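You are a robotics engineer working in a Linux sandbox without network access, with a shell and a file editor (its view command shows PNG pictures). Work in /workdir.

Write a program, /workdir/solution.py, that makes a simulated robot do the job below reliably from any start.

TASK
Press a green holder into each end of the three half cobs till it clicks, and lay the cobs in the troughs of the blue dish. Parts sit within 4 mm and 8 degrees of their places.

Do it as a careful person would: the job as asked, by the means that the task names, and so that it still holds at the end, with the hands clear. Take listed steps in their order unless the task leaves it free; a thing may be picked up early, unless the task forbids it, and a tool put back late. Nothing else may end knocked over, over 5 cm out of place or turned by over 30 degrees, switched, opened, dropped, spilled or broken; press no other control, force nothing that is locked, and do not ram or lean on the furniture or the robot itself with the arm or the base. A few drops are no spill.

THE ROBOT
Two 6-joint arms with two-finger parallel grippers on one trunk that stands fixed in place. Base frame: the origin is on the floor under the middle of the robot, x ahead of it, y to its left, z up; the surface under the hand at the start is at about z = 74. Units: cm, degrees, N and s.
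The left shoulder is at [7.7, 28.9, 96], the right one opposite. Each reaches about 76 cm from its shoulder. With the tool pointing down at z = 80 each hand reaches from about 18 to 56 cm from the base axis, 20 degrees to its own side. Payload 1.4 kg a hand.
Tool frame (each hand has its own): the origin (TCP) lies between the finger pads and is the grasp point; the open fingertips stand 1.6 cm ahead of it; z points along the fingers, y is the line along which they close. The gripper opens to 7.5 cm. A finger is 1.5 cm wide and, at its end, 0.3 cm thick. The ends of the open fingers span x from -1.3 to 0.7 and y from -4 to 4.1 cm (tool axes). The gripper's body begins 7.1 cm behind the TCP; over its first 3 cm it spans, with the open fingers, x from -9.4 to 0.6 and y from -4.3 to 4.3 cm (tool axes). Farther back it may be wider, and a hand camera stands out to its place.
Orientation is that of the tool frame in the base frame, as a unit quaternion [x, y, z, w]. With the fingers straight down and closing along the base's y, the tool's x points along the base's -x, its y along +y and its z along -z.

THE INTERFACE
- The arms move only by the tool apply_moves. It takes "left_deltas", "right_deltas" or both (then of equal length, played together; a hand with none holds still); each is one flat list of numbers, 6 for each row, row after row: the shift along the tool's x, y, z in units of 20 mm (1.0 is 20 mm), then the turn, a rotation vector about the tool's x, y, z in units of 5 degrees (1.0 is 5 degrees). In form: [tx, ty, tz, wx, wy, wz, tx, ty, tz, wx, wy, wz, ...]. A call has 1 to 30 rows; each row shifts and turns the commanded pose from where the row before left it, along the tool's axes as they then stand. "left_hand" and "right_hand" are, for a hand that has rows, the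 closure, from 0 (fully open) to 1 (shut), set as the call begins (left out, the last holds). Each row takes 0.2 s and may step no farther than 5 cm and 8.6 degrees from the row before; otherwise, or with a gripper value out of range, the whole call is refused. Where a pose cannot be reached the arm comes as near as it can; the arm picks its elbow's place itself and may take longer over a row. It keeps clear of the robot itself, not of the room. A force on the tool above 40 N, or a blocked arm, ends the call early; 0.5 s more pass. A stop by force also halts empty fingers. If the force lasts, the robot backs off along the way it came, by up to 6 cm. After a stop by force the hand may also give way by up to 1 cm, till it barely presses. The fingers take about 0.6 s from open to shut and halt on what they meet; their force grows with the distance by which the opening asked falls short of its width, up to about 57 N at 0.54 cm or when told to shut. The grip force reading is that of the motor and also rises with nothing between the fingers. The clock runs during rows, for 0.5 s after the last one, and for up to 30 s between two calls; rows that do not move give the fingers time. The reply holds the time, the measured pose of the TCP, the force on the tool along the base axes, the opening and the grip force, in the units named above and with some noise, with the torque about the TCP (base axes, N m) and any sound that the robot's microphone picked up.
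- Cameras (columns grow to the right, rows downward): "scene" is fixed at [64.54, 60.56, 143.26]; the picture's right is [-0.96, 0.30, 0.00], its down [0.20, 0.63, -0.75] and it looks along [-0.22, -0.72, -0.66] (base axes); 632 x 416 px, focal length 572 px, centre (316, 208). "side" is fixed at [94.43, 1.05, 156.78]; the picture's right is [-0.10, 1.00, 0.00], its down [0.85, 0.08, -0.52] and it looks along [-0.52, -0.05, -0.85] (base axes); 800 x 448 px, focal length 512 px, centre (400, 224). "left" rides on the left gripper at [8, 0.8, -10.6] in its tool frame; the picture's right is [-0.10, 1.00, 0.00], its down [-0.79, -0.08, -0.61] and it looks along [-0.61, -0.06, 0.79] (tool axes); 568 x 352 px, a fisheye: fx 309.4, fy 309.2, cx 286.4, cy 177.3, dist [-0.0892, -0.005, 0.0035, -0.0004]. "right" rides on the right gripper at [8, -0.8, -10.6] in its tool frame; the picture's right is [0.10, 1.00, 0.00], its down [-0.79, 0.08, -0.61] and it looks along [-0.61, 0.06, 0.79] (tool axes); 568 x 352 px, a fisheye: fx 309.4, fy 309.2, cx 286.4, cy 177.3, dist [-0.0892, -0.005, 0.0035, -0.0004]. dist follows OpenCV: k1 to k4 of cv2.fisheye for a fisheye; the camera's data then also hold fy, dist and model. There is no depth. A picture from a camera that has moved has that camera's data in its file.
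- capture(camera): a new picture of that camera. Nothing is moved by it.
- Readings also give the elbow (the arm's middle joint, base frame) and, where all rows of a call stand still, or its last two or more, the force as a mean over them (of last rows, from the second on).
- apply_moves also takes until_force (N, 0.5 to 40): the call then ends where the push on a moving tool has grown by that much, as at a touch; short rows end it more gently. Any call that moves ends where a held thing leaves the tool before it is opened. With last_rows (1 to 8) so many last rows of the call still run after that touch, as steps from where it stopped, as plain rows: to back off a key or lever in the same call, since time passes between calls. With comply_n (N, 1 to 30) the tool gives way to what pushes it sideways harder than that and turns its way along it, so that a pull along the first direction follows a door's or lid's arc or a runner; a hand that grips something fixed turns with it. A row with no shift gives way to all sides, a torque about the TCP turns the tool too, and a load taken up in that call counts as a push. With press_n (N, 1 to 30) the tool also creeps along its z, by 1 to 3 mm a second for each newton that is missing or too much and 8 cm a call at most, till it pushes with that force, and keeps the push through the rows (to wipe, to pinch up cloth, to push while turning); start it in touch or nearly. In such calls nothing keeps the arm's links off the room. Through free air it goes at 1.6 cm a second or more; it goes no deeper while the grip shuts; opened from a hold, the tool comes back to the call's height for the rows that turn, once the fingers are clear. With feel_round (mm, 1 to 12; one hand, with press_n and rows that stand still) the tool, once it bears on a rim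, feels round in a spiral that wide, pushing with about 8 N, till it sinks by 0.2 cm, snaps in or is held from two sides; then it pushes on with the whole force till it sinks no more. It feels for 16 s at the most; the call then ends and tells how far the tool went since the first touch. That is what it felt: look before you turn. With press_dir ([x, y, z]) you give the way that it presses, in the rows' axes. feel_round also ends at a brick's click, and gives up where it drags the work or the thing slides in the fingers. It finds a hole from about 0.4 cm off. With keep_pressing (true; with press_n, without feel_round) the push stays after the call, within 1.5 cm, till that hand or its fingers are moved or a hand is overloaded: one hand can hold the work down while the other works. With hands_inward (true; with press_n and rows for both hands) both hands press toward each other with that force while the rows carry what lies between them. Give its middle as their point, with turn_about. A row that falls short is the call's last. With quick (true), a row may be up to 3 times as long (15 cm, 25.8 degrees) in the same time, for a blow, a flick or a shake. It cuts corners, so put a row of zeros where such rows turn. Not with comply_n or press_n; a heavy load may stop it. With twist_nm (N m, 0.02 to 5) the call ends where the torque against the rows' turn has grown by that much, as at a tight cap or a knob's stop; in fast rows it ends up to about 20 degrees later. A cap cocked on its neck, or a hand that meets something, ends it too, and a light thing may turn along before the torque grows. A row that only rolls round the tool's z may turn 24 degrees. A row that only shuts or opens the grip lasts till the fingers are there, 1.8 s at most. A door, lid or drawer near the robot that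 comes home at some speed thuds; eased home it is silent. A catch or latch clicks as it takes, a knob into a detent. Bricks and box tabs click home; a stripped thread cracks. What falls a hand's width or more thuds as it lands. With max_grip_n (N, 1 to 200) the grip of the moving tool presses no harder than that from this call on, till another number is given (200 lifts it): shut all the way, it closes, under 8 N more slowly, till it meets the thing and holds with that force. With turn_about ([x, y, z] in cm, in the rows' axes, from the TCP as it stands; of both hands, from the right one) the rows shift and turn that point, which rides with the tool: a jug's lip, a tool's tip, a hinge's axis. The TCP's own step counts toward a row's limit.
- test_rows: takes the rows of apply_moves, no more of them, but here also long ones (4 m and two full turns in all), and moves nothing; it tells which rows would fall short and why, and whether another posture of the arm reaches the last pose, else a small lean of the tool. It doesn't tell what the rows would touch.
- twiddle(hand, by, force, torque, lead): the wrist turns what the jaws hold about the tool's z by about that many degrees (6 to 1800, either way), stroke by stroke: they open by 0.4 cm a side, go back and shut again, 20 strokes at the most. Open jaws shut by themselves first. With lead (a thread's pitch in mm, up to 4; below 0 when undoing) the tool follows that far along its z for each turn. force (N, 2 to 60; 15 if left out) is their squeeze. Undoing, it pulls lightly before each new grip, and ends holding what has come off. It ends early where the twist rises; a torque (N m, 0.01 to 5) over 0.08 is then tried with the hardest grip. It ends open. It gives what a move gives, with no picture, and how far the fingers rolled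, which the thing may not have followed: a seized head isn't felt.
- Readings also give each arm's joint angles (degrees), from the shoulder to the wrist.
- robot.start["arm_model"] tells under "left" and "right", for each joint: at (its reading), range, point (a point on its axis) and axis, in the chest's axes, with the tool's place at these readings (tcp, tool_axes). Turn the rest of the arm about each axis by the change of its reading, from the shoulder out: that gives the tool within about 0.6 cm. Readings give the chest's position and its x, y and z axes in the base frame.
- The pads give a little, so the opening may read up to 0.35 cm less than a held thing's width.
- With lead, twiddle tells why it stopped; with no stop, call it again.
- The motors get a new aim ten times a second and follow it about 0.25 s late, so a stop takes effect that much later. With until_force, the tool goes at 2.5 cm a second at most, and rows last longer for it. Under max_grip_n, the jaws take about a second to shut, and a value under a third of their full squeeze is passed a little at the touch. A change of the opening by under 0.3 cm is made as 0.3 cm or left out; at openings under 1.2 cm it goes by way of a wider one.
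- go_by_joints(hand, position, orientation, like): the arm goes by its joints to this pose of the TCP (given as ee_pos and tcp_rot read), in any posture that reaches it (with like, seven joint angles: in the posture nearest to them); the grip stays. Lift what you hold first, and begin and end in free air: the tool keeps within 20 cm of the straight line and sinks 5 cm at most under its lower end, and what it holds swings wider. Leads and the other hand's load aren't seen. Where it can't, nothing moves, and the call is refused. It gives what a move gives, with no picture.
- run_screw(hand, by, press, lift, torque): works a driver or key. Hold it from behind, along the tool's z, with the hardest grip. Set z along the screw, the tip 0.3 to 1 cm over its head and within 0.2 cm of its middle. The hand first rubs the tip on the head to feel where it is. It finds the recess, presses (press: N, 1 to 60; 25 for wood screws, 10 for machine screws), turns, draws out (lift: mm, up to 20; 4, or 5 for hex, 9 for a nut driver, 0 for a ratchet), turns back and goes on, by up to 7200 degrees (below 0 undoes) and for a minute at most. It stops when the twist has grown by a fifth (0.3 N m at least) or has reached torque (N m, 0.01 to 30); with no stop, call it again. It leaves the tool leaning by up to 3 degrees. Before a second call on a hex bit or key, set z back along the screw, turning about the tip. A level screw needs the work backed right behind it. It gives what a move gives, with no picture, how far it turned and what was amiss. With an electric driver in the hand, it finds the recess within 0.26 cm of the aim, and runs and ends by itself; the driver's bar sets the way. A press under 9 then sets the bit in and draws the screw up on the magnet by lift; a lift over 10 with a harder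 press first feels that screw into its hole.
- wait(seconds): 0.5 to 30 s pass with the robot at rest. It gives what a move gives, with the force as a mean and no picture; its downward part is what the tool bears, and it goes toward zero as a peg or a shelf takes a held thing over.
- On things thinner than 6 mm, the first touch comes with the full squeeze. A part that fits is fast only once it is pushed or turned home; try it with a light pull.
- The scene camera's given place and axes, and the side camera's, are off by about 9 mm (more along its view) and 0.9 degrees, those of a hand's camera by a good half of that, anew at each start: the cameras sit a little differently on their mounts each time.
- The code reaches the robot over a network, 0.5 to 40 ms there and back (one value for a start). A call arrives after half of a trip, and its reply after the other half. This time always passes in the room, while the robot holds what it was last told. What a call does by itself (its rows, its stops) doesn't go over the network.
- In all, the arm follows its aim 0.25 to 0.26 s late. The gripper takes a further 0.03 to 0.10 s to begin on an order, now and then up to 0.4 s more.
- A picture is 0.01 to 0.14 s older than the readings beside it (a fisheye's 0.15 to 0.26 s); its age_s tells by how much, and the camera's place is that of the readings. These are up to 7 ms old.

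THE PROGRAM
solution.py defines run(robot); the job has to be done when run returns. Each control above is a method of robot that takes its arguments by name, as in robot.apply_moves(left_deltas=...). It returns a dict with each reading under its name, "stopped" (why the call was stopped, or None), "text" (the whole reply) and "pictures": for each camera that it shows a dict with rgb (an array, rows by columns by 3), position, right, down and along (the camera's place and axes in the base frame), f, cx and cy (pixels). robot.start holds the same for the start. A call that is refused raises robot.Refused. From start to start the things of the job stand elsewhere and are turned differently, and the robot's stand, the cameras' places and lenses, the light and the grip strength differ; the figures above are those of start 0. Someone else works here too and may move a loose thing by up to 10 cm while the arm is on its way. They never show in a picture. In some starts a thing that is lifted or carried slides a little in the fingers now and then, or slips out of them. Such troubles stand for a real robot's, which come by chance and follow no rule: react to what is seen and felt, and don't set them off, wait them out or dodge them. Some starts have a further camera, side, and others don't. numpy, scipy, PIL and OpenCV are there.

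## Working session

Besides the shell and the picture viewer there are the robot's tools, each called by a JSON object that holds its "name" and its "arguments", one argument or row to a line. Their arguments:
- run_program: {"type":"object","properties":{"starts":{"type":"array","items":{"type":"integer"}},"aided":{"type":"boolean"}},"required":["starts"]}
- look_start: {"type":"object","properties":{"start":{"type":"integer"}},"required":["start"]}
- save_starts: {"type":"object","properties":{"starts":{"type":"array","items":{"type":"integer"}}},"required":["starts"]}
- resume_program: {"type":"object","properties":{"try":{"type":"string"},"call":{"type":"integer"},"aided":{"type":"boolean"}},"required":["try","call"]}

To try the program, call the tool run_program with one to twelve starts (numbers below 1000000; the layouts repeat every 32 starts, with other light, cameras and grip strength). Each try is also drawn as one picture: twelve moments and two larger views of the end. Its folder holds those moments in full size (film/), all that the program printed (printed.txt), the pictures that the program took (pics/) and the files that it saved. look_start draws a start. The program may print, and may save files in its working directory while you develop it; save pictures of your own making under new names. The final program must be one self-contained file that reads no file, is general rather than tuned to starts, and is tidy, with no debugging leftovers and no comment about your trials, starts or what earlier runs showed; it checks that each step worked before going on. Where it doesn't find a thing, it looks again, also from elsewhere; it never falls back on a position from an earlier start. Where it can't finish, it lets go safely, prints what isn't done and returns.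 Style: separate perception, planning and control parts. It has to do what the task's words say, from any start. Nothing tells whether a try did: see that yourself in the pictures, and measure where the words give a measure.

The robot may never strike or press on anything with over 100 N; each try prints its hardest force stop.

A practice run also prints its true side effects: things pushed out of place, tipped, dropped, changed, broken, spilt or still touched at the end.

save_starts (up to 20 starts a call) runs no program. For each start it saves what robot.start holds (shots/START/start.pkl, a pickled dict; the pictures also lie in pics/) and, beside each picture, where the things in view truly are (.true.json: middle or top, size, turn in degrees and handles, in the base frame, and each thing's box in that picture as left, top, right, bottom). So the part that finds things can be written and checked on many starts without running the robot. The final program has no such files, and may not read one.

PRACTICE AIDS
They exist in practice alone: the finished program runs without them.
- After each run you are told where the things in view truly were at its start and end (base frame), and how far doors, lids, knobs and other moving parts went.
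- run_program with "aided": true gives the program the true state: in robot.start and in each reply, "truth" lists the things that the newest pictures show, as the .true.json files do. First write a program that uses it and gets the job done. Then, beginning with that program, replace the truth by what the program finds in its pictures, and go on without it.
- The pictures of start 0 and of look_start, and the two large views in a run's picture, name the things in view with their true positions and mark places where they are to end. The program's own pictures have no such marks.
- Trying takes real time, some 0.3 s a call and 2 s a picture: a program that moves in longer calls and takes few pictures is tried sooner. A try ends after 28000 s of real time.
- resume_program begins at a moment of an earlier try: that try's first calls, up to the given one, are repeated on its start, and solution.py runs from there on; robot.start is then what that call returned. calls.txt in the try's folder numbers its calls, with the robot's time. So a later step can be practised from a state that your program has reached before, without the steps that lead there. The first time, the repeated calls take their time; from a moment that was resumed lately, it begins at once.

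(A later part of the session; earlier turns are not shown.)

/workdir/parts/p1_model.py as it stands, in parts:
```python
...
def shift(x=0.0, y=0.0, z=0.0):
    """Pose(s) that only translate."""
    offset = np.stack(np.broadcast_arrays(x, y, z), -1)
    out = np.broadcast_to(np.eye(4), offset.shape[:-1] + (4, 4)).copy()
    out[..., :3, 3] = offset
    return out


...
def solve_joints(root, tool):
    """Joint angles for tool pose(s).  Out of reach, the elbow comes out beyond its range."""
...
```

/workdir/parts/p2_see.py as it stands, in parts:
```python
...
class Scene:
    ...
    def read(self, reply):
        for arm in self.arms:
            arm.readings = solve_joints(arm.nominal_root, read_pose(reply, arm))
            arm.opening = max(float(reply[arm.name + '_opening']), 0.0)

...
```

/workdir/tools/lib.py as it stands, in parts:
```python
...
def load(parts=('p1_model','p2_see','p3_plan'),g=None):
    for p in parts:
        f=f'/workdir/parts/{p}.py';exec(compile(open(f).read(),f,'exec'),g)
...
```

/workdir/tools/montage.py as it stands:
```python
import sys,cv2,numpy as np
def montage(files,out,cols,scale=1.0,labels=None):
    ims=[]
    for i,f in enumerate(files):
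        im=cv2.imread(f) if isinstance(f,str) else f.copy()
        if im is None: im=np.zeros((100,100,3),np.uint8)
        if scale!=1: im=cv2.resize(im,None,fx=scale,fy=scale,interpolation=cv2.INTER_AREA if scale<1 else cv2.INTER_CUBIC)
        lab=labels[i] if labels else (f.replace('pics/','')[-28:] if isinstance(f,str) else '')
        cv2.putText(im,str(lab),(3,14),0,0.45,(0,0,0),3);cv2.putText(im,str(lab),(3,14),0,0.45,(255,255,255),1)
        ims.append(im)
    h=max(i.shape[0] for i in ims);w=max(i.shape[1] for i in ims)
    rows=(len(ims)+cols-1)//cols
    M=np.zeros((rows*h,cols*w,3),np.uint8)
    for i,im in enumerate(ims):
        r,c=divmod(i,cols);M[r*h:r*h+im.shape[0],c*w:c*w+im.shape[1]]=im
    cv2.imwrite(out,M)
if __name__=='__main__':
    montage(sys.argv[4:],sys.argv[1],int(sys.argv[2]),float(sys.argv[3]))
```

```bash
cd /workdir && ls runs shots | head -70; cat shots/7/pics/000_scene.true.json | head -80; cat src/meet.py src/exp.py
```

```text
runs:
003_start3
004_start7
005_start7
006_start7
007_start7
008_start7
009_start7
010_start14
010_start21
010_start7
011_start14
011_start21
011_start7
012_start7

shots:
0
1
10
11
12
13
14
15
16
17
18
19
2
20
21
22
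23
24
25
26
27
28
29
3
30
31
32
33
34
35
36
37
38
39
4
5
6
7
8
9
{"time_s": 0.0, "things": [{"name": "corn dish", "centre": [53.3, -1.4, 75.0], "size": [14.4, 21.6, 2.1], "yaw": -126.0, "tilt": 0, "foot_top_z": [74.0, 76.1], "box": [156, 196, 303, 277]}, {"name": "half corn cob", "centre": [56.1, 24.7, 76.2], "size": [11.0, 4.5, 4.5], "yaw": 39.0, "tilt": 0, "foot_top_z": [74.0, 78.5], "box": [257, 317, 322, 406]}, {"name": "half corn cob", "centre": [37.3, 8.0, 76.2], "size": [11.0, 4.5, 4.5], "yaw": -126.0, "tilt": 0, "foot_top_z": [74.0, 78.5], "box": [329, 198, 362, 265]}, {"name": "half corn cob", "centre": [28.7, -4.8, 76.2], "size": [11.0, 4.5, 4.5], "yaw": -94.0, "tilt": 0, "foot_top_z": [74.0, 78.5], "box": [325, 144, 373, 198]}, {"name": "corn holder", "centre": [63.4, 14.4, 74.9], "size": [1.8, 1.8, 5.8], "yaw": -93.0, "tilt": 90, "foot_top_z": [74.0, 75.8], "box": [199, 313, 219, 348]}, {"name": "corn holder", "centre": [62.1, 7.0, 74.9], "size": [1.8, 1.8, 5.8], "yaw": -60.0, "tilt": 90, "foot_top_z": [74.0, 75.8], "box": [183, 278, 216, 299]}, {"name": "corn holder", "centre": [68.2, 9.8, 74.9], "size": [1.8, 1.8, 5.8], "yaw": -133.0, "tilt": 90, "foot_top_z": [74.0, 75.8], "box": [159, 302, 181, 338]}, {"name": "corn holder", "centre": [37.5, -10.9, 74.9], "size": [1.8, 1.8, 5.8], "yaw": -13.0, "tilt": 90, "foot_top_z": [74.0, 75.8], "box": [275, 166, 306, 180]}, {"name": "corn holder", "centre": [47.2, -14.5, 74.9], "size": [1.8, 1.8, 5.8], "yaw": 1.0, "tilt": 90, "foot_top_z": [74.0, 75.8], "box": [220, 171, 250, 187]}, {"name": "corn holder", "centre": [37.5, -22.7, 74.9], "size": [1.8, 1.8, 5.8], "yaw": 78.0, "tilt": 90, "foot_top_z": [74.0, 75.8], "box": [259, 131, 272, 150]}, {"name": "crooked bamboo piece", "centre": [19.6, -20.4, 75.0], "size": [6.2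, 6.2, 2.0], "yaw": -45.0, "tilt": 0, "foot_top_z": [74.0, 76.0], "box": [333, 104, 355, 120]}, {"name": "zigzag bamboo piece", "centre": [27.8, -29.9, 75.0], "size": [6.2, 6.2, 2.0], "yaw": -133.0, "tilt": 0, "foot_top_z": [74.0, 76.0], "box": [272, 95, 308, 118]}, {"name": "tee bamboo piece", "centre": [17.0, -32.2, 75.0], "size": [4.1, 6.2, 2.0], "yaw": -47.0, "tilt": 0, "foot_top_z": [74.0, 76.0]}, {"name": "thick bamboo piece", "centre": [25.1, -40.4, 75.0], "size": [4.1, 6.2, 2.0], "yaw": 41.0, "tilt": 0, "foot_top_z": [74.0, 76.0], "box": [263, 70, 293, 91]}, {"name": "leaflet", "centre": [66.3, -22.3, 87.3], "size": [42.0, 19.3, 26.5], "yaw": -134.0, "tilt": 0, "foot_top_z": [74.0, 100.5], "box": [0, 0, 215, 291]}]}def in_hand(alpha,sign,p):
    "thing frame in the tool: x along (sign*cos a,0,sin a), z roughly up (toward the palm)"
    x=np.array([sign*np.cos(alpha*D),0,np.sin(alpha*D)]);y=np.array([0,-sign,0.]);return pose(np.c_[x,y,np.cross(x,y)],p)
def meet_search(kC,kH,Gc,Gh,centre,N=60000,rel=(90,-90,180),seed=0,top=300,spread=(8,12,4)):
    "Gc: cob frame in C's tool with x out of the end to fill. Gh: holder in H's tool, x to the pin. returns cob pose, rel roll"
    rng=np.random.default_rng(seed)
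    R=vrot(2,rng.uniform(-np.pi,np.pi,N))@vrot(1,rng.uniform(-60,60,N)*D)@vrot(0,rng.uniform(-np.pi,np.pi,N))
    p=centre+rng.uniform(-1,1,(N,3))*spread;X=vpose(R,p);rr=rng.choice(rel,N)*D
    TC=X@inv(Gc);qC,mC=vik(kC,TC)
    def th(d): return X@vpose(vrot(0,rr)@rz(np.pi),[5.5+1.7+d,0,0])@inv(Gh)
    qH,mH=vik(kH,th(0));qH2,mH2=vik(kH,th(5))
    m=np.minimum(np.minimum(mC,mH),mH2)/D;i=np.argsort(-m)[:top*5];i=i[m[i]>5]
    PC,rC=vspheres(kC,qC[i],4.5);PH,rH=vspheres(kH,qH[i],1.8)
    cl=np.array([(np.linalg.norm(a[:,None]-b[None],axis=-1)-rC[:,None]-rH).min() for a,b in zip(PC,PH)])
    lo=np.minimum((PC[...,2]-rC).min(1),(PH[...,2]-rH).min(1))-74
    sc=np.minimum(m[i],30)/10+np.minimum(cl,3)+np.minimum(lo-6,1);j=np.argsort(-sc)[:5]
    for a in j:
        b=i[a];print('m %.0f cl %.1f lo %.1f'%(m[b],cl[a],lo[a]),'p',p[b],'ax',R[b,:,0],'rel',rr[b]/D,'qC',np.round(qC[b]/D),'qH',np.round(qH[b]/D))
    b=i[j[0]];return X[b],rr[b]
def run(robot):
    _watchdog(900)
    A={s:Arm(robot,s) for s in('left','right')};caps=[];rng=np.random.default_rng(1);L,R=A['left'],A['right']
    park={'left':down(10,[34,34,100]),'right':down(0,[32,-24,100])}
    for s in A: A[s].go(park[s])
    qp={s:A[s].k.ik(park[s]) for s in A};N=200000
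    for view,w in(((0,1,0),0),((0,-1,0),1),((1,0,0),.5),((-1,0,0),0),((0,0,-1),0),((0,.8,-.6),0)):
        qR=np.radians(rng.uniform([0,-20,40,-70,-70,-110],[70,70,150,70,70,110],(N,6)))
        k=R.k;R1=vrot(2,qR[:,0]);R2=R1@vrot(1,qR[:,1]);R3=R2@vrot(1,qR[:,2]);R4=R3@vrot(1,qR[:,3]);R6=R4@vrot(0,qR[:,4])@vrot(2,qR[:,5])
        tcp=k.o+R1@[2,0,0]+R2@[0,0,L1]+R3@[-6,0,24.5]+R4@[0,0,L3]+R6@TOOL;v=R6@np.array(view,float);tg=tcp+R6@[-1,0,-2.5]
        a=rng.normal(size=(N,3));x=np.cross(a,v);x/=np.linalg.norm(x,axis=1)[:,None];RL=np.stack([x,np.cross(v,x),v],-1)@ry(17*D)
        TL=vpose(RL,tg-v*23-RL@[8,.8,-10.6]);qL,m=vik(L.k,TL)
        for i in np.argsort(v[:,2])[((m>.15)&(tcp[:,0]>28)&(tcp[:,0]<50)&(tcp[:,2]>84)&(tcp[:,2]<105)&(abs(tcp[:,1])<14))[np.argsort(v[:,2])]][:600]:
            t=np.linspace(0,1,12)[:,None];PL,rL=vspheres(L.k,qp['left']+(qL[i]-qp['left'])*t,7.5);PR,rR=vspheres(R.k,qp['right']+(qR[i]-qp['right'])*t,7.5)
            if min((PL[...,2]-rL).min(),(PR[...,2]-rR).min())<81.5 or min((PL[:,:43,0]-rL[:43]).min(),(PR[:,:43,0]-rR[:43]).min())<19: continue
            if (np.linalg.norm(PL[:,:,None]-PR[-1],axis=-1)-rL[:,None]-rR).min()>2: break
        else: print('none',view);continue
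        print(view,v[i]);TR=vpose(R6[i],tcp[i]);R.play(R.jline(TR)+[TR]*2,hand=w);L.play(L.jline(TL[i])+[TL[i]]*2)
        caps.append((L.last,robot.capture(camera='left')));L.go(park['left']);R.go(park['right'])
    pickle.dump(caps,open('caps.pkl','wb'))
    K=np.array([80,80,80,10,10,10.])
    for name,RR,p in(('q4',rz(-19*D)@ry(122*D)@rz(100*D),[55,13,75.2]),('q5',rz(-19*D)@ry(175*D)@rx(-58*D)@rz(-90*D)@rz(np.pi/2)@rz(0),[50,13,75.2]),('vert',rz(-19*D)@ry(165*D),[54,14,75.5])):
        if name=='q5': RR=rz(-8*D)@ry(160*D)@rx(50*D);p=[48,13,75.5]
        T=pose(RR,p);q=L.k.ik(T);up=pose(RR,np.add(p,[0,0,12]));print(name,q/D);L.play(L.jline(up),hand=1.);L.lin(T);c=T
        for F in range(4,42,2):
            J=L.k.jac(q,T[:3,3]+T[:3,:3]@[0,0,1.5])[:3]/100;qc=q+J.T@[0,0,-F]/K;c=L.k.fk(qc)
            d=L.play(L.line(c,n=2)+[c]*2)
            if F%8==0 or d['stopped']: print(F,'dq',(qc-L.q)/D,'dist %.1f'%np.linalg.norm(c[:3,3]-L.T[:3,3]),'moved',L.T[:3,3]-p,'F',L.F,flush=True)
            if d['stopped']: print(d['text'][:300]);L.cmd=L.T.copy();break
        L.lin(T);L.lin(up)
```

```bash
cd /workdir && ls runs/009_start7 runs/009_start7/* | head -60; cat runs/009_start7/printed.txt | cut -c1-260 | head -90
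```

```text
runs/009_start7/calls.txt
runs/009_start7/film.png
runs/009_start7/log.pkl
runs/009_start7/printed.txt
runs/009_start7/solution.py

runs/009_start7:
calls.txt
film
film.png
log.pkl
pics
printed.txt
solution.py

runs/009_start7/film:
00_34s.png
01_34s.png
02_40s.png
03_40s.png
04_46s.png
05_46s.png
06_53s.png
07_53s.png
08_59s.png
09_59s.png
10_60s.png
11_60s.png

runs/009_start7/pics:
034_side.json
034_side.png
038_right.json
038_right.png
044_right.json
044_right.png
049_right.json
049_right.png
054_right.json
054_right.png
056_right.json
056_right.png
059_right.json
059_right.png
063_right.json
063_right.png
0 R 1.47 L -0.01 rel 1.48 dqR [ 0.1 -0.2 -0.   0.4  0.1 -0. ] dqL [0. 0. 0. 0. 0. 0.] FR [-1.9 -1.  -0.2] FL [-0.3  0.4 -1.8] [] 
[('cob', [34.2, -2.6, 86.7], 35.0, 53, [82.6, 90.9]), ('der', [27.7, -7.3, 88.3], 134.0, 83, [86.7, 89.9])]
1 R 1.76 L -0.22 rel 1.98 dqR [ 0.1  0.  -0.1 -0.3  0.  -0. ] dqL [-0.1  0.  -0.2  0.1  0.5  0. ] FR [ 1.3  0.2 -0.2] FL [ 0.4  0.8 -3.3] [] 
2 R 2.07 L -0.12 rel 2.19 dqR [ 0.1 -0.4 -0.  -0.   0.2 -0.1] dqL [-0.1  0.  -0.2 -0.1  0.  -0.1] FR [-1.4 -1.6  0.2] FL [ 1.2  1.9 -1.5] [] 
3 R 2.29 L -0.03 rel 2.32 dqR [-0.1 -0.  -0.3  0.4 -0.  -0.2] dqL [-0.1  0.  -0.4  0.3 -0.1  0. ] FR [-3.6 -2.4  0.6] FL [ 2.9  2.5 -1.9] [] 
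4 R 2.41 L -0.07 rel 2.47 dqR [ 0.  -0.  -0.1  0.1  0.1  0.1] dqL [-0.1  0.  -0.3  0.2  0.1  0.1] FR [-3.8 -2.8  0.3] FL [ 3.6  1.3 -3.4] [] 
[('cob', [34.4, -2.5, 86.8], 35.0, 53, [82.7, 91.0]), ('der', [28.3, -6.8, 88.1], 134.0, 82, [86.5, 89.7])]
5 R 2.67 L -0.17 rel 2.83 dqR [ 0.1  0.2 -0.3  0.1  0.3 -0.1] dqL [ 0.   0.  -0.4  0.1  0.5 -0.1] FR [-3.  -3.  -0.2] FL [ 3.5  2.9 -2.4] [] 
6 R 3.01 L -0.19 rel 3.19 dqR [-0.  -0.2 -0.1 -0.1  0.3 -0.1] dqL [-0.1  0.  -0.5  0.3  0.2 -0.1] FR [-4.4 -4.   0.3] FL [ 5.2  2.5 -2.8] [] 
8 R 3.18 L -0.22 rel 3.40 dqR [ 0.1 -0.  -0.2  0.6  0.4 -0. ] dqL [-0.2  0.  -0.3  0.1  0.2 -0.1] FR [-9.7 -6.   1.1] FL [ 7.1  3.2 -3.9] [] 
[('cob', [34.4, -2.5, 86.8], 36.0, 53, [82.6, 90.9]), ('der', [28.8, -6.4, 87.9], 135.0, 82, [86.3, 89.6])]
10 R 3.36 L -0.16 rel 3.52 dqR [ 0.  -0.2 -0.   0.4  0.3  0. ] dqL [-0.1  0.  -0.3  0.   0.3 -0.2] FR [-10.9  -6.8   1.6] FL [ 7.2  5.3 -3. ] [] 
12 R 3.59 L -0.14 rel 3.73 dqR [ 0.1 -0.1 -0.1  0.3  0.3  0.1] dqL [-0.1  0.  -0.3  0.1  0.3 -0.2] FR [-8.8 -7.5  2.6] FL [10.3  4.8 -5.4] [] 
14 R 3.91 L -0.18 rel 4.09 dqR [ 0.1  0.2 -0.5  0.4  0.4 -0.1] dqL [-0.2  0.  -0.4  0.   0.  -0.2] FR [-10.3  -7.3   2. ] FL [10.3  8.9 -3.8] [] 
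[('cob', [34.6, -2.3, 86.8], 36.0, 53, [82.6, 90.9]), ('der', [29.3, -6.0, 87.9], 135.0, 82, [86.2, 89.5])]
16 R 4.19 L -0.28 rel 4.47 dqR [-0.  -0.1 -0.3  0.5  0.4  0.1] dqL [-0.3  0.  -0.4  0.   0.1  0. ] FR [-14.6 -10.    2.6] FL [11.8  8.  -5. ] ['heard: snap'] 
[('cob', [34.5, -2.3, 86.8], 36.0, 53, [82.7, 90.9]), ('der', [29.5, -5.9, 87.8], 135.0, 82, [86.2, 89.5])]
18 R 4.43 L -0.22 rel 4.65 dqR [ 0.1 -0.1  0.   0.4  0.3  0. ] dqL [-0.4  0.  -0.4  0.4 -0.3  0.1] FR [-17.6 -11.5   2.6] FL [13.8 10.8 -6. ] [] 
20 R 4.54 L -0.21 rel 4.75 dqR [ 0.1 -0.1 -0.1  0.7  0.4 -0.1] dqL [-0.3  0.  -0.4  0.4 -0.1  0.2] FR [-18.4 -13.1   3.2] FL [16.1 11.  -5.9] [] 
[('cob', [34.6, -2.0, 86.6], 36.0, 52, [82.6, 90.7]), ('der', [29.6, -5.6, 87.7], 137.0, 81, [86.0, 89.4])]
22 R 4.65 L -0.24 rel 4.89 dqR [ 0.1 -0.1 -0.2  0.9  0.4 -0.3] dqL [-0.3 -0.1 -0.4  0.1  0.   0.3] FR [-18.8 -12.6   4.4] FL [17.4 10.2 -8.5] [] 
24 R 3.56 L 0.06 rel 3.50 dqR [ 0.4 -0.  -0.3  4.2  0.5 -0.7] dqL [-0.7  0.  -0.2  1.3 -1.9 -0.1] FR [-25.9 -15.7   4.5] FL [19.  13.4 -4.9] ['stops so far: 1', 'stopped in row 5 (right hand): the arm was blocked; the commanded pose is now the measured one'] s
[('cob', [34.1, -2.3, 86.6], 36.0, 52, [82.5, 90.6]), ('der', [29.1, -5.9, 87.7], 140.0, 79, [85.9, 89.5])]
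```

View /workdir/start0/pics/000_side.png

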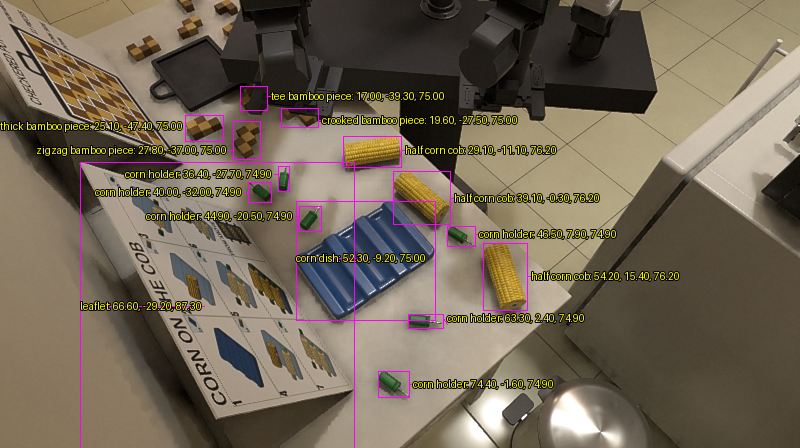

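```bash
cd /workdir && sed -n '/^def run/,$p' runs/009_start7/solution.py; for r in 007 008; do echo == $r; sed -n '/^def run/,$p' runs/${r}_start7/solution.py | head -60; cut -c1-220 runs/${r}_start7/printed.txt | head -40; done
```

```text
def run(robot):
    d0=robot.wait(seconds=.5);robot.start.update(d0)
    L=Arm(robot,'left');R=Arm(robot,'right')
    L.cmd=np.array([[0.7534272898366395, 0.45809343751372733, 0.47169664132392597, 33.249734960465254], [0.6311615961344726, -0.30273156176261823, -0.7141348899737013, -3.791596844932709], [-0.1843430456903666, 0.8357655197599518, -0.5172172053267144, 90.1228624399656], [0.0, 0.0, 0.0, 1.0]])
    u=np.array([.804,.563,-.19]);tip=np.array([27.66,-7.54,89.15])
    T=pose(rz(-4*D),tip)@pose(np.eye(3),-tip)@R.cmd;T[:3,3]+=np.array([-.29,.15,-.83])+2*u
    R.lin(T);L.read(d0)
    qL,qR,pL,pR=L.q.copy(),R.q.copy(),L.T[:3,3].copy(),R.T[:3,3].copy();L0=L.cmd.copy();R0=R.cmd.copy()
    adv=1.5
    for F in [0,1,2,3,4,5,6,8,10,12,14,16,18,20,22,24,26]:
        Tn=R0.copy();Tn[:3,3]+=adv*u
        qn=R.k.ik(Tn);TR=R.k.fk(qn+R.k.jac(qn,Tn[:3,:3]@[0,0,1.1]+Tn[:3,3])[:3].T@(F*u)/100/K)
        ql=L.k.ik(L0);TL=L.k.fk(ql-L.k.jac(qL,L.k.fk(qL)[:3,3]+L0[:3,2]*.5)[:3].T@(F*u)/100/K)
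        d=both(robot,L,R,TL,TR)
        r,l=(R.T[:3,3]-pR)@u,(L.T[:3,3]-pL)@u;adv=max(adv,r-l)
        print(F,'R %.2f L %.2f rel %.2f'%(r,l,r-l),'dqR',np.round((R.q-qn)/D,1),'dqL',np.round((L.q-qL)/D,1),'FR',np.round(d['right_mean force'],1),'FL',np.round(d['left_mean force'],1),extra(d),d['stopped'] or '')
        if F in(0,4,8,14,20,26) or extra(d): c=cap(robot,R);print(high(c))
        if d['stopped'] or 'click' in d['text']:break
    dump(extra=caps)
== 007
def run(robot):
    L=Arm(robot,'left');R=Arm(robot,'right')
    Gc=in_hand(0,-1,[-.1,0,.5]);Gh=in_hand(20,-1,[-.1,0,1.1])
    up=lambda T,h:pose(T[:3,:3],T[:3,3]+[0,0,h])
    T=pose(rz(54*D),[37.3,8,76.25])@inv(Gc);print(L.k.ik(T)/D)
    R.go(down(0,[32,-20,95]))
    L.go(up(T,10));cap(robot,L);L.lin(T);L.play([L.cmd]*5,hand=1.);cap(robot,L);L.lin(up(T,12));L.show()
    T=pose(rz(258*D),[37.5+1.2*np.cos(78*D),-22.7+1.2*np.sin(78*D),74.9])@inv(Gh);print(R.k.ik(T)/D)
    R.go(up(T,8),hand=.45);cap(robot,R);R.lin(up(T,.2));cap(robot,R);R.play([R.cmd]*5,hand=1.);R.lin(up(T,12));R.show();d=cap(robot,R);print(high(d))
    X,rr=meet_search(L.k,R.k,Gc,Gh,np.array([38,3,88]),N=200000,rel=(90,-90))
    th=lambda d:X@pose(rx(rr)@rz(np.pi),[5.5+1.7+d,0,0])@inv(Gh)
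    L.go(X@inv(Gc));settle(L,X@inv(Gc));L.show()
    R.go(th(9));settle(R,th(9));cap(robot,R);R.lin(th(4));settle(R,th(4));R.show();d=cap(robot,R);print(high(d));d=cap(robot,L);print(high(d));d=cap(robot,L,'scene');print(high(d));d=cap(robot,L,'side');print(high(d))
    print('X',repr(np.round(X,4).tolist()),rr,'holder centre',(X@[5.5+1.7+4-1.2,0,0,1]));print(repr(L.cmd.tolist()),repr(R.cmd.tolist()))
    dump(extra=caps)
[-28.7   39.41 102.61  37.98  -0.   -82.7 ]
 left pos [37.08  8.11 88.03] err [-0.16  0.19 -0.72] dq [ 0.1   0.81  0.51 -0.33 -0.1   0.2 ] F [-1.1 -0.1 -2.9] M [-0.05 -0.03  0.01] open 4.47 46.6
[ 18.    34.47 113.08  42.77  17.23 121.57]
 right pos [ 37.67 -20.94  88.01] err [-0.18  0.13  0.11] dq [-0.3  -0.16 -0.19 -0.06 -0.63 -4.07] F [-0.1  0.5 -2.2] M [ 0.01 -0.02  0.  ] open 1.68 50.3
[('cob', [36.8, 8.3, 87.3], -128.0, 1, [84.9, 89.7]), ('der', [37.3, -22.8, 86.3], -143.0, 90, [85.4, 87.2])]
m 32 cl 2.0 lo 11.4 p [32.82 -3.41 88.2 ] ax [-0.74 -0.64  0.19] rel -90.0 qC [-57.  10. 143. -28.   0.  77.] qH [ 27.  14. 112.  50. -35.  -3.]
m 32 cl 2.0 lo 12.0 p [33.77 -7.14 88.78] ax [-0.84 -0.53  0.08] rel -90.0 qC [-57.  16. 137. -30.   3.  86.] qH [ 21.   4. 124.  40. -33.   0.]
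m 32 cl 2.0 lo 11.2 p [40.22 -0.42 90.48] ax [-0.13 -0.97 -0.21] rel -90.0 qC [-63.  36. 127. -54. -56.  86.] qH [ 24.  27.  91.  53. -33. -55.]
m 31 cl 2.0 lo 8.0 p [38.16 -5.65 84.84] ax [-0.7  -0.68  0.23] rel -90.0 qC [-53.  28. 137. -48.  -0.  75.] qH [ 23.  28.  98.  56. -28. -14.]
m 33 cl 2.0 lo 13.3 p [35.1  -8.29 90.66] ax [-0.49 -0.87 -0.01] rel -90.0 qC [-70.  32. 130. -55. -39.  79.] qH [ 22.   7. 112.  52. -23. -35.]
 left pos [32.62 -3.02 88.58] err [-0.63  0.77 -1.54] dq [-0.09  0.52  0.97  1.66  0.2  -0.38] F [-0.5  3.2 -1.3] M [ 0.05  0.02 -0.07] open 4.47 45.4
 right pos [ 24.7  -11.25  91.1 ] err [-0.54 -0.77  0.7 ] dq [-1.27 -0.2  -1.    4.34 -1.74 -5.23] F [ 1.  -0.4  0.3] M [0.03 0.05 0.01] open 1.68 50.1
[('cob', [34.2, -2.6, 86.7], 35.0, 53, [82.6, 90.9]), ('der', [25.5, -9.4, 89.7], 137.0, 83, [88.1, 91.3])]
[('cob', [34.2, -2.6, 86.7], 35.0, 53, [82.6, 90.9]), ('der', [25.5, -9.4, 89.7], 137.0, 83, [88.1, 91.3])]
[('cob', [34.2, -2.6, 86.7], 35.0, 53, [82.6, 90.9]), ('der', [25.5, -9.4, 89.7], 137.0, 83, [88.1, 91.3])]
[('cob', [34.2, -2.6, 86.7], 35.0, 53, [82.6, 90.9]), ('der', [25.5, -9.4, 89.7], 137.0, 83, [88.1, 91.3])]
X [[-0.7449, 0.4925, -0.4501, 32.8203], [-0.6403, -0.338, 0.6898, -3.4059], [0.1876, 0.802, 0.5671, 88.1984], [0.0, 0.0, 0.0, 1.0]] -1.5707963267948966 holder centre [25.37 -9.81 90.07  1.  ]
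[[0.7534272898366395, 0.45809343751372733, 0.47169664132392597, 33.249734960465254], [0.6311615961344726, -0.30273156176261823, -0.7141348899737013, -3.791596844932709], [-0.1843430456903666, 0.8357655197599518, -0.51721
== 008
def run(robot):
    d0=robot.wait(seconds=.5);robot.start.update(d0)
    L=Arm(robot,'left');R=Arm(robot,'right')
    L.cmd=np.array([[0.7534272898366395, 0.45809343751372733, 0.47169664132392597, 33.249734960465254], [0.6311615961344726, -0.30273156176261823, -0.7141348899737013, -3.791596844932709], [-0.1843430456903666, 0.8357655197599518, -0.5172172053267144, 90.1228624399656], [0.0, 0.0, 0.0, 1.0]])
    u=np.array([.804,.563,-.19]);tip=np.array([27.66,-7.54,89.15])
    T=pose(rz(-4*D),tip)@pose(np.eye(3),-tip)@R.cmd;T[:3,3]+=np.array([-.29,.15,-.83])+2*u
    R.lin(T);d=cap(robot,R);print(high(d));L.read(d0)
    qL,qR,pL,pR=L.q.copy(),R.q.copy(),L.T[:3,3].copy(),R.T[:3,3].copy()
    for i in range(1,22):
        T=R.cmd.copy();T[:3,3]+=.5*u;d=R.play([T]+[T]*2);L.read(d)
        print('%.1f'%(i*.5),'R %.2f L %.2f'%((R.T[:3,3]-pR)@u,(L.T[:3,3]-pL)@u),'dqR',np.round((R.q-R.k.ik(R.cmd))/D,1),'dqL',np.round((L.q-qL)/D,1),'FR',d['right_mean force'],'FL',d['left_mean force'],[l for l in d['text'].split('\n') if 'sound' in l or 'click' in l])
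        if i%3==0: d=cap(robot,R);print(high(d))
        if d['stopped']:break
    print(d['text'])
    dump(extra=caps)
[('cob', [34.2, -2.6, 86.7], 35.0, 53, [82.6, 90.9]), ('der', [26.6, -8.0, 88.8], 134.0, 83, [87.2, 90.4])]
0.5 R 0.37 L -0.01 dqR [ 0.2 -0.2 -0.1  0.5  0.1  0.1] dqL [0. 0. 0. 0. 0. 0.] FR [-2.09, -1.29, -0.59] FL [-0.43, 0.79, -2.06] []
1.0 R 0.89 L -0.01 dqR [ 0.4 -0.2  0.   0.4  0.1  0.3] dqL [0. 0. 0. 0. 0. 0.] FR [-2.51, -1.21, -0.55] FL [0.1, -0.09, -1.91] []
1.5 R 1.40 L -0.01 dqR [ 0.2 -0.2 -0.   0.4  0.1  0.1] dqL [0. 0. 0. 0. 0. 0.] FR [-2.33, -1.13, -0.42] FL [-0.19, 0.36, -1.99] []
[('cob', [34.2, -2.6, 86.8], 35.0, 53, [82.6, 90.9]), ('der', [27.7, -7.2, 88.4], 134.0, 83, [86.7, 90.0])]
2.0 R 1.88 L 0.00 dqR [ 0.3 -0.1  0.   0.5  0.1  0.1] dqL [0. 0. 0. 0. 0. 0.] FR [-2.42, -1.2, 0.06] FL [0.12, 0.72, -1.41] []
2.5 R 2.10 L 0.15 dqR [ 0.2 -0.4  0.2  0.9  0.1 -0. ] dqL [ 0.   0.   0.   0.  -0.5  0. ] FR [-2.72, -1.56, 0.07] FL [-0.02, 0.55, -1.73] []
3.0 R 2.36 L 0.30 dqR [ 0.2 -0.4  0.2  1.7  0.1  0. ] dqL [ 0.   0.   0.   0.2 -0.9  0. ] FR [-2.53, -1.91, 0.22] FL [0.21, 0.79, -2.64] []
[('cob', [34.5, -2.3, 86.7], 36.0, 53, [82.7, 90.8]), ('der', [28.3, -6.7, 88.1], 136.0, 81, [86.4, 89.8])]
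3.5 R 2.66 L 0.49 dqR [ 0.1 -0.4  0.3  2.  -0.2 -0.1] dqL [ 0.1  0.   0.   0.4 -1.3  0. ] FR [-2.93, -1.84, 0.43] FL [0.84, 0.65, -2.01] []
4.0 R 2.89 L 0.66 dqR [ 0.2 -0.5  0.4  2.5 -0.2 -0.1] dqL [ 0.2  0.   0.   0.7 -1.6  0. ] FR [-3.51, -2.64, 0.11] FL [0.75, 1.13, -1.9] []
4.5 R 3.15 L 0.86 dqR [ 0.2 -0.4  0.4  3.2 -0.3 -0.1] dqL [ 0.3  0.   0.   0.9 -1.9  0. ] FR [-4.33, -2.85, 1.13] FL [1.06, 1.21, -1.91] []
[('cob', [34.8, -1.6, 86.6], 37.0, 52, [82.5, 90.6]), ('der', [28.8, -6.1, 87.8], 138.0, 80, [86.1, 89.6])]
5.0 R 3.46 L 1.07 dqR [ 0.2 -0.5  0.6  3.7 -0.4 -0. ] dqL [ 0.5  0.   0.   1.1 -2.3  0. ] FR [-5.19, -3.33, 0.96] FL [1.67, 1.79, -1.93] []
5.5 R 3.71 L 1.31 dqR [ 0.3 -0.5  0.5  4.2 -0.5  0. ] dqL [ 0.6  0.   0.   1.4 -2.7  0. ] FR [-5.13, -3.01, 0.73] FL [2.44, 1.81, -1.7] []
6.0 R 3.93 L 1.45 dqR [ 0.3 -0.7  0.8  4.6 -0.6  0. ] dqL [ 0.7  0.   0.   1.6 -3.   0. ] FR [-4.88, -3.21, 1.54] FL [2.12, 1.76, -2.13] []
[('cob', [35.1, -1.0, 86.4], 39.0, 51, [82.4, 90.4]), ('der', [29.2, -5.5, 87.7], 139.0, 78, [85.8, 89.5])]
6.5 R 4.21 L 1.58 dqR [ 0.3 -0.7  0.8  5.3 -0.7 -0. ] dqL [ 0.8  0.   0.   1.8 -3.2  0. ] FR [-4.85, -3.46, 1.72] FL [2.43, 1.93, -1.84] []
7.0 R 4.66 L 1.60 dqR [ 0.3 -0.5  0.5  5.7 -0.8 -0. ] dqL [ 0.8  0.   0.   1.8 -3.3  0. ] FR [-5.29, -3.32, 2.22] FL [2.5, 1.83, -1.92] []
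7.5 R 4.92 L 1.78 dqR [ 0.3 -0.7  0.9  6.  -0.9  0.1] dqL [ 0.9  0.   0.   2.1 -3.6  0. ] FR [-5.83, -3.5, 1.64] FL [3.04, 2.33, -1.92] []
[('cob', [35.3, -0.6, 86.3], 40.0, 51, [82.3, 90.2]), ('der', [29.9, -4.8, 87.5], 141.0, 77, [85.6, 89.4])]
8.0 R 5.14 L 1.96 dqR [ 0.3 -0.7  0.9  6.8 -1.  -0.1] dqL [ 1.   0.   0.   2.2 -3.9  0. ] FR [-7.32, -4.92, 2.46] FL [3.11, 2.04, -2.29] []
8.5 R 5.38 L 2.15 dqR [ 0.3 -0.7  1.   7.4 -1.1 -0.1] dqL [ 1.1  0.   0.   2.4 -4.2  0. ] FR [-5.99, -4.16, 2.92] FL [3.35, 2.62, -2.2] []
9.0 R 5.64 L 2.34 dqR [ 0.3 -0.6  0.8  8.1 -1.1 -0.1] dqL [ 1.3  0.   0.1  2.6 -4.6  0. ] FR [-8.19, -4.58, 2.54] FL [4.02, 2.6, -2.04] []
[('cob', [35.6, 0.0, 86.1], 41.0, 50, [82.2, 90.0]), ('der', [30.3, -4.3, 87.4], 143.0, 74, [85.4, 89.4])]
9.5 R 5.98 L 2.64 dqR [ 0.4 -0.7  0.8  8.6 -1.1 -0.1] dqL [ 1.5  0.   0.1  2.8 -4.9  0. ] FR [-7.23, -4.66, 2.89] FL [4.78, 3.17, -1.69] []
10.0 R 6.20 L 2.81 dqR [ 0.4 -0.8  1.1  8.9 -1.2 -0.2] dqL [ 1.6  0.   0.1  3.1 -5.2  0. ] FR [-7.72, -4.74, 2.91] FL [4.41, 3.21, -2.08] []
10.5 R 6.40 L 2.96 dqR [ 0.4 -0.9  1.3  9.5 -1.3 -0.3] dqL [ 1.7  0.   0.1  3.2 -5.4  0. ] FR [-9.19, -5.84, 2.79] FL [4.96, 3.8, -2.17] []
[('cob', [35.9, 0.6, 86.0], 42.0, 49, [82.1, 89.8]), ('der', [30.7, -3.8, 87.2], 145.0, 73, [85.1, 89.2])]
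taken
```

```bash
cd /workdir && ls runs/*/log.pkl; cat > /tmp/a.py <<'E'
import sys;sys.path.insert(0,'/workdir/tools')
from lib import *
for f in sorted(glob.glob('/workdir/runs/00[5-7]*/log.pkl'))+sorted(glob.glob('/workdir/runs/010*/log.pkl')):
    L,_=pickle.load(open(f,'rb'));prev={};print(f)
    for side,cmd,d in L[:14]:
        root=shift(6,30*(1 if side=='left' else -1),96);T=shift(*d[side+'_ee_pos']);T[:3,:3]=Rotation.from_quat(d[side+'_tcp_rot']).as_matrix()
        q=solve_joints(root,T);a=solve_joints(root,cmd)
        if side in prev: print(side[0],np.round((a-prev[side])/DEG,1),np.round((a-q)/DEG,2),d[side+'_opening'],d['time'])
        prev[side]=a
L,_=pickle.load(open('/workdir/runs/009_start7/log.pkl','rb'))
for e in L:
    if 'snap' in e[2]['text'] or e[2]['stopped']: print(e[2]['text']);print(e[2]['stopped'],list(e[2]))
E
timeout 60 python3 /tmp/a.py | cut -c1-400 | head -90
```

```text
runs/004_start7/log.pkl
runs/006_start7/log.pkl
runs/007_start7/log.pkl
runs/008_start7/log.pkl
runs/009_start7/log.pkl
/workdir/runs/006_start7/log.pkl
r [ -1.3 -27.3  59.6 -57.3  -2.1  -0.8] [-0.22  0.21 -0.22  0.12 -0.12  0.04] 7.5 5.3
r [  1.5  31.5 -58.8  37.3   1.2   1.2] [ 0.18  0.36 -0.08 -0.14  0.23  0.42] 7.5 7.0
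r [  0.    5.7   6.9 -12.6   0.    0. ] [ 0.07  0.2   0.27 -0.21  0.16  0.32] 7.5 8.3
r [0. 0. 0. 0. 0. 0.] [ 0.05  0.03 -0.08  0.05  0.09 -0.1 ] 4.49 12.2
r [  0.   -6.5 -10.   16.5   0.    0. ] [ 0.05 -0.75 -0.95  0.3   0.08  0.05] 4.49 13.8
r [0. 0. 0. 0. 0. 0.] [ 0.04 -0.6  -0.97  0.34  0.13 -0.06] 4.47 15.5
r [  0.    6.3   9.9 -16.2   0.    0. ] [ 0.1  -0.09 -0.27 -0.15  0.08  0.05] 4.47 17.0
r [0. 0. 0. 0. 0. 0.] [-0.02 -0.1  -0.06 -0.24  0.01 -0.06] 7.48 18.5
r [ 0.  -6.3 -9.9 16.2  0.   0. ] [ 0.15 -0.02 -0.79  0.55  0.11  0.1 ] 7.48 20.1
r [-31.   -5.   11.   -0.5   4.1  21.6] [ 0.11 -0.29 -0.37  0.56  0.1   0.25] 7.48 22.4
r [ -0.    4.5   6.2 -10.7  -0.    0. ] [-0.1   0.26  0.14  0.07 -0.01  0.06] 7.48 23.5
r [ 0.   3.1  1.7 -4.8  0.   0. ] [-0.07  0.41  0.18 -0.12 -0.01  0.09] 4.47 24.4
/workdir/runs/007_start7/log.pkl
l [  0.   10.5   8.5 -19.   -0.    0. ] [-0.05  0.2   0.2  -0.18  0.12  0.11] 7.5 5.0
l [0. 0. 0. 0. 0. 0.] [-0.07  0.19 -0.1   0.23  0.06 -0.06] 4.54 6.7
l [  0.  -11.8 -11.2  23.    0.    0. ] [-0.14 -0.85 -0.45  0.32 -0.02 -0.24] 4.47 8.4
r [ -0.2  13.4   7.7 -10.9  17.2 103.4] [ 0.29  0.92  0.11 -0.34  0.9   4.25] 4.1 12.1
r [  0.    9.9   5.7 -15.6  -0.    0. ] [ 0.05  1.1  -0.11 -0.26  0.89  3.85] 4.1 13.5
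r [0. 0. 0. 0. 0. 0.] [ 0.13  1.16 -0.49  0.25  0.81  3.96] 1.68 15.2
r [  0.  -13.4 -10.6  24.    0.    0. ] [0.29 0.1  0.19 0.09 0.65 4.18] 1.68 16.9
l [-28.1 -17.8  51.8 -89.4   0.  159.6] [ 0.07 -0.65 -0.4  -2.05 -0.02  0.8 ] 4.47 23.6
l [ 0.1 -0.7 -0.4 -2.1 -0.1  0.8] [-0.06 -0.68 -0.68 -2.09 -0.33  0.44] 4.47 24.3
l [-0.1  0.  -0.4  0.1 -0.3 -0.2] [ 0.05 -0.5  -1.   -1.52 -0.22  0.4 ] 4.47 25.0
r [   3.6  -24.7   25.7  -11.6  -52.4 -130.8] [ 2.15 -0.76  1.9  -5.55  1.03  6.49] 1.68 29.9
r [ 2.  -0.8  2.  -5.5  1.   6.3] [ 2.02 -0.72  2.23 -5.82  1.66  6.56] 1.68 30.6
time: 54.1
left_ee_pos: [32.65, -3.43, 88.92]
left_tcp_rot: [0.812, 0.343, 0.081, 0.465]
left_wrist_force: [12.4, 7.8, -4.6]
left_mean force: [11.84, 7.97, -4.95]
left_wrist_torque: [0.08, -0.13, 0.05]
left_opening: 4.47
left_finger_force: 46.3
left_joint angles: [57.2, 9.7, 0.0, 142.8, -28.8, 90.0, -77.0]
left_elbow: [9.5, 24.6, 122.01]
right_ee_pos: [29.08, -7.52, 89.21]
right_tcp_rot: [-0.22, 0.929, 0.298, -0.017]
right_wrist_force: [-13.5, -9.7, 2.6]
right_mean force: [-14.6, -9.98, 2.57]
right_wrist_torque: [-0.13, 0.19, 0.18]
right_opening: 1.68
right_finger_force: 50.0
right_joint angles: [27.1, 16.8, 0.0, 111.8, 44.2, 56.0, 2.7]
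right_elbow: [14.61, -25.61, 121.3]
left joints allow a turn about the tool's z of: [40.0, -200.0]
right joints allow a turn about the tool's z of: [120.0, -120.0]
chest position: [-0.03, -0.02, 95.99]
chest axes: [[1.0, 0.0, 0.0], [0.0, 1.0, 0.0], [0.0, 0.0, 1.0]]
heard: snap
None ['stopped', 'text', 'time', 'left_ee_pos', 'left_tcp_rot', 'left_wrist_force', 'left_mean force', 'left_wrist_torque', 'left_opening', 'left_finger_force', 'left_joint angles', 'left_elbow', 'right_ee_pos', 'right_tcp_rot', 'right_wrist_force', 'right_mean force', 'right_wrist_torque', 'right_opening', 'right_finger_force', 'right_joint angles', 'right_elbow', "left joints allow a turn about 
time: 60.0
left_ee_pos: [32.55, -2.84, 88.43]
left_tcp_rot: [0.815, 0.351, 0.092, 0.451]
left_wrist_force: [-0.8, 0.4, 0.0]
left_mean force: [18.98, 13.37, -4.93]
left_wrist_torque: [0.03, 0.04, 0.05]
left_opening: 4.47
left_finger_force: 45.7
left_joint angles: [57.6, 9.7, 0.0, 143.0, -27.5, 92.0, -76.9]
left_elbow: [9.4, 24.6, 121.99]
right_ee_pos: [28.37, -7.63, 89.17]
right_tcp_rot: [-0.22, 0.93, 0.289, -0.046]
right_wrist_force: [-0.3, 0.5, 1.4]
right_mean force: [-25.87, -15.67, 4.48]
right_wrist_torque: [-0.06, 0.04, 0.1]
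right_opening: 1.68
right_finger_force: 50.2
right_joint angles: [27.7, 18.5, 0.0, 110.0, 48.0, 56.1, 2.1]
right_elbow: [15.19, -25.21, 121.0]
left joints allow a turn about the tool's z of: [40.0, -200.0]
right joints allow a turn about the tool's z of: [120.0, -120.0]
chest position: [-0.03, -0.02, 95.99]
chest axes: [[1.0, 0.0, 0.0], [0.0, 1.0, 0.0], [0.0, 0.0, 1.0]]
stops so far: 1
stopped in row 5 (right hand): the arm was blocked; the commanded pose is now the measured one
stopped in row 5 (right hand): the arm was blocked; the commanded pose is now the measured one ['stopped', 'text', 'time', 'left_ee_pos', 'left_tcp_rot', 'left_wrist_force', 'left_mean force', 'left_wrist_torque', 'left_opening', 'left_finger_force', 'left_joint angles', 'left_elbow', 'right_ee_pos', 'right_tcp_rot', 'right_wrist_force', 'right_mean force', 'right_wrist_torque', 'right_opening', '
```

```bash
cd /workdir && cat > /tmp/a.py <<'E'
import sys;sys.path.insert(0,'/workdir/tools')
from lib import *
for s in range(0,40,3):
    d=pickle.load(open(f'/workdir/shots/{s}/start.pkl','rb'))
    print(s,d['left_ee_pos'],d['right_ee_pos'],d['left_tcp_rot'],list(d['pictures']))
print(open('/workdir/start0/pics/000_side.json').read()[:600])
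E
timeout 60 python3 /tmp/a.py; ls start0 start0/pics; grep -l -i "place\|goal\|target" -r shots/0 start0 | head
```

```text
0 [31.65, 10.24, 95.94] [34.25, -19.67, 95.88] [0.002, 1.0, -0.003, -0.002] ['scene', 'right', 'left', 'side']
3 [35.41, 17.53, 95.92] [30.34, -14.02, 95.9] [0.0, 1.0, 0.001, 0.001] ['scene', 'right', 'left', 'side']
6 [31.92, 10.23, 95.87] [33.68, -20.48, 95.89] [-0.001, 1.0, 0.001, 0.001] ['scene', 'right', 'left', 'side']
9 [34.78, 18.58, 95.9] [30.82, -12.83, 98.99] [0.0, 1.0, -0.003, 0.0] ['scene', 'right', 'left', 'side']
12 [30.16, 14.37, 95.94] [25.28, -10.44, 101.61] [0.001, 1.0, 0.002, 0.002] ['scene', 'right', 'left', 'side']
15 [26.85, 45.58, 95.74] [31.08, -12.13, 95.89] [-0.003, 1.0, 0.005, 0.001] ['scene', 'right', 'left', 'side']
18 [31.06, 34.2, 103.23] [27.25, 1.85, 95.89] [0.003, 1.0, 0.003, 0.002] ['scene', 'right', 'left', 'side']
21 [29.19, 16.2, 98.01] [31.14, -11.82, 95.89] [-0.001, 1.0, -0.002, -0.001] ['scene', 'right', 'left', 'side']
24 [31.29, 11.66, 99.15] [30.41, -13.88, 95.9] [0.0, 1.0, -0.003, 0.002] ['scene', 'right', 'left', 'side']
27 [30.41, 13.75, 95.9] [31.33, -11.43, 95.91] [-0.001, 1.0, -0.003, -0.002] ['scene', 'right', 'left', 'side']
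30 [30.15, 14.42, 98.86] [30.95, -12.19, 99.92] [-0.001, 1.0, 0.003, -0.002] ['scene', 'right', 'left', 'side']
33 [34.22, 19.57, 95.82] [32.44, -7.94, 95.85] [-0.001, 1.0, 0.0, -0.004] ['scene', 'right', 'left', 'side']
36 [29.61, 15.35, 98.2] [31.25, -11.95, 95.91] [-0.001, 1.0, -0.002, -0.002] ['scene', 'right', 'left', 'side']
39 [33.88, 20.44, 98.51] [30.22, -14.03, 100.17] [-0.001, 1.0, 0.001, 0.002] ['scene', 'right', 'left', 'side']
{"position": [94.43, 1.05, 156.78], "right": [-0.0987, 0.9951, 0.0], "down": [0.8496, 0.0843, -0.5206], "along": [-0.518, -0.0514, -0.8538], "f": 511.6, "cx": 400.0, "cy": 224.0, "age_s": 0.124}
start0:
pics

start0/pics:
000_left.json
000_left.png
000_right.json
000_right.png
000_scene.json
000_scene.png
000_side.json
000_side.png
```

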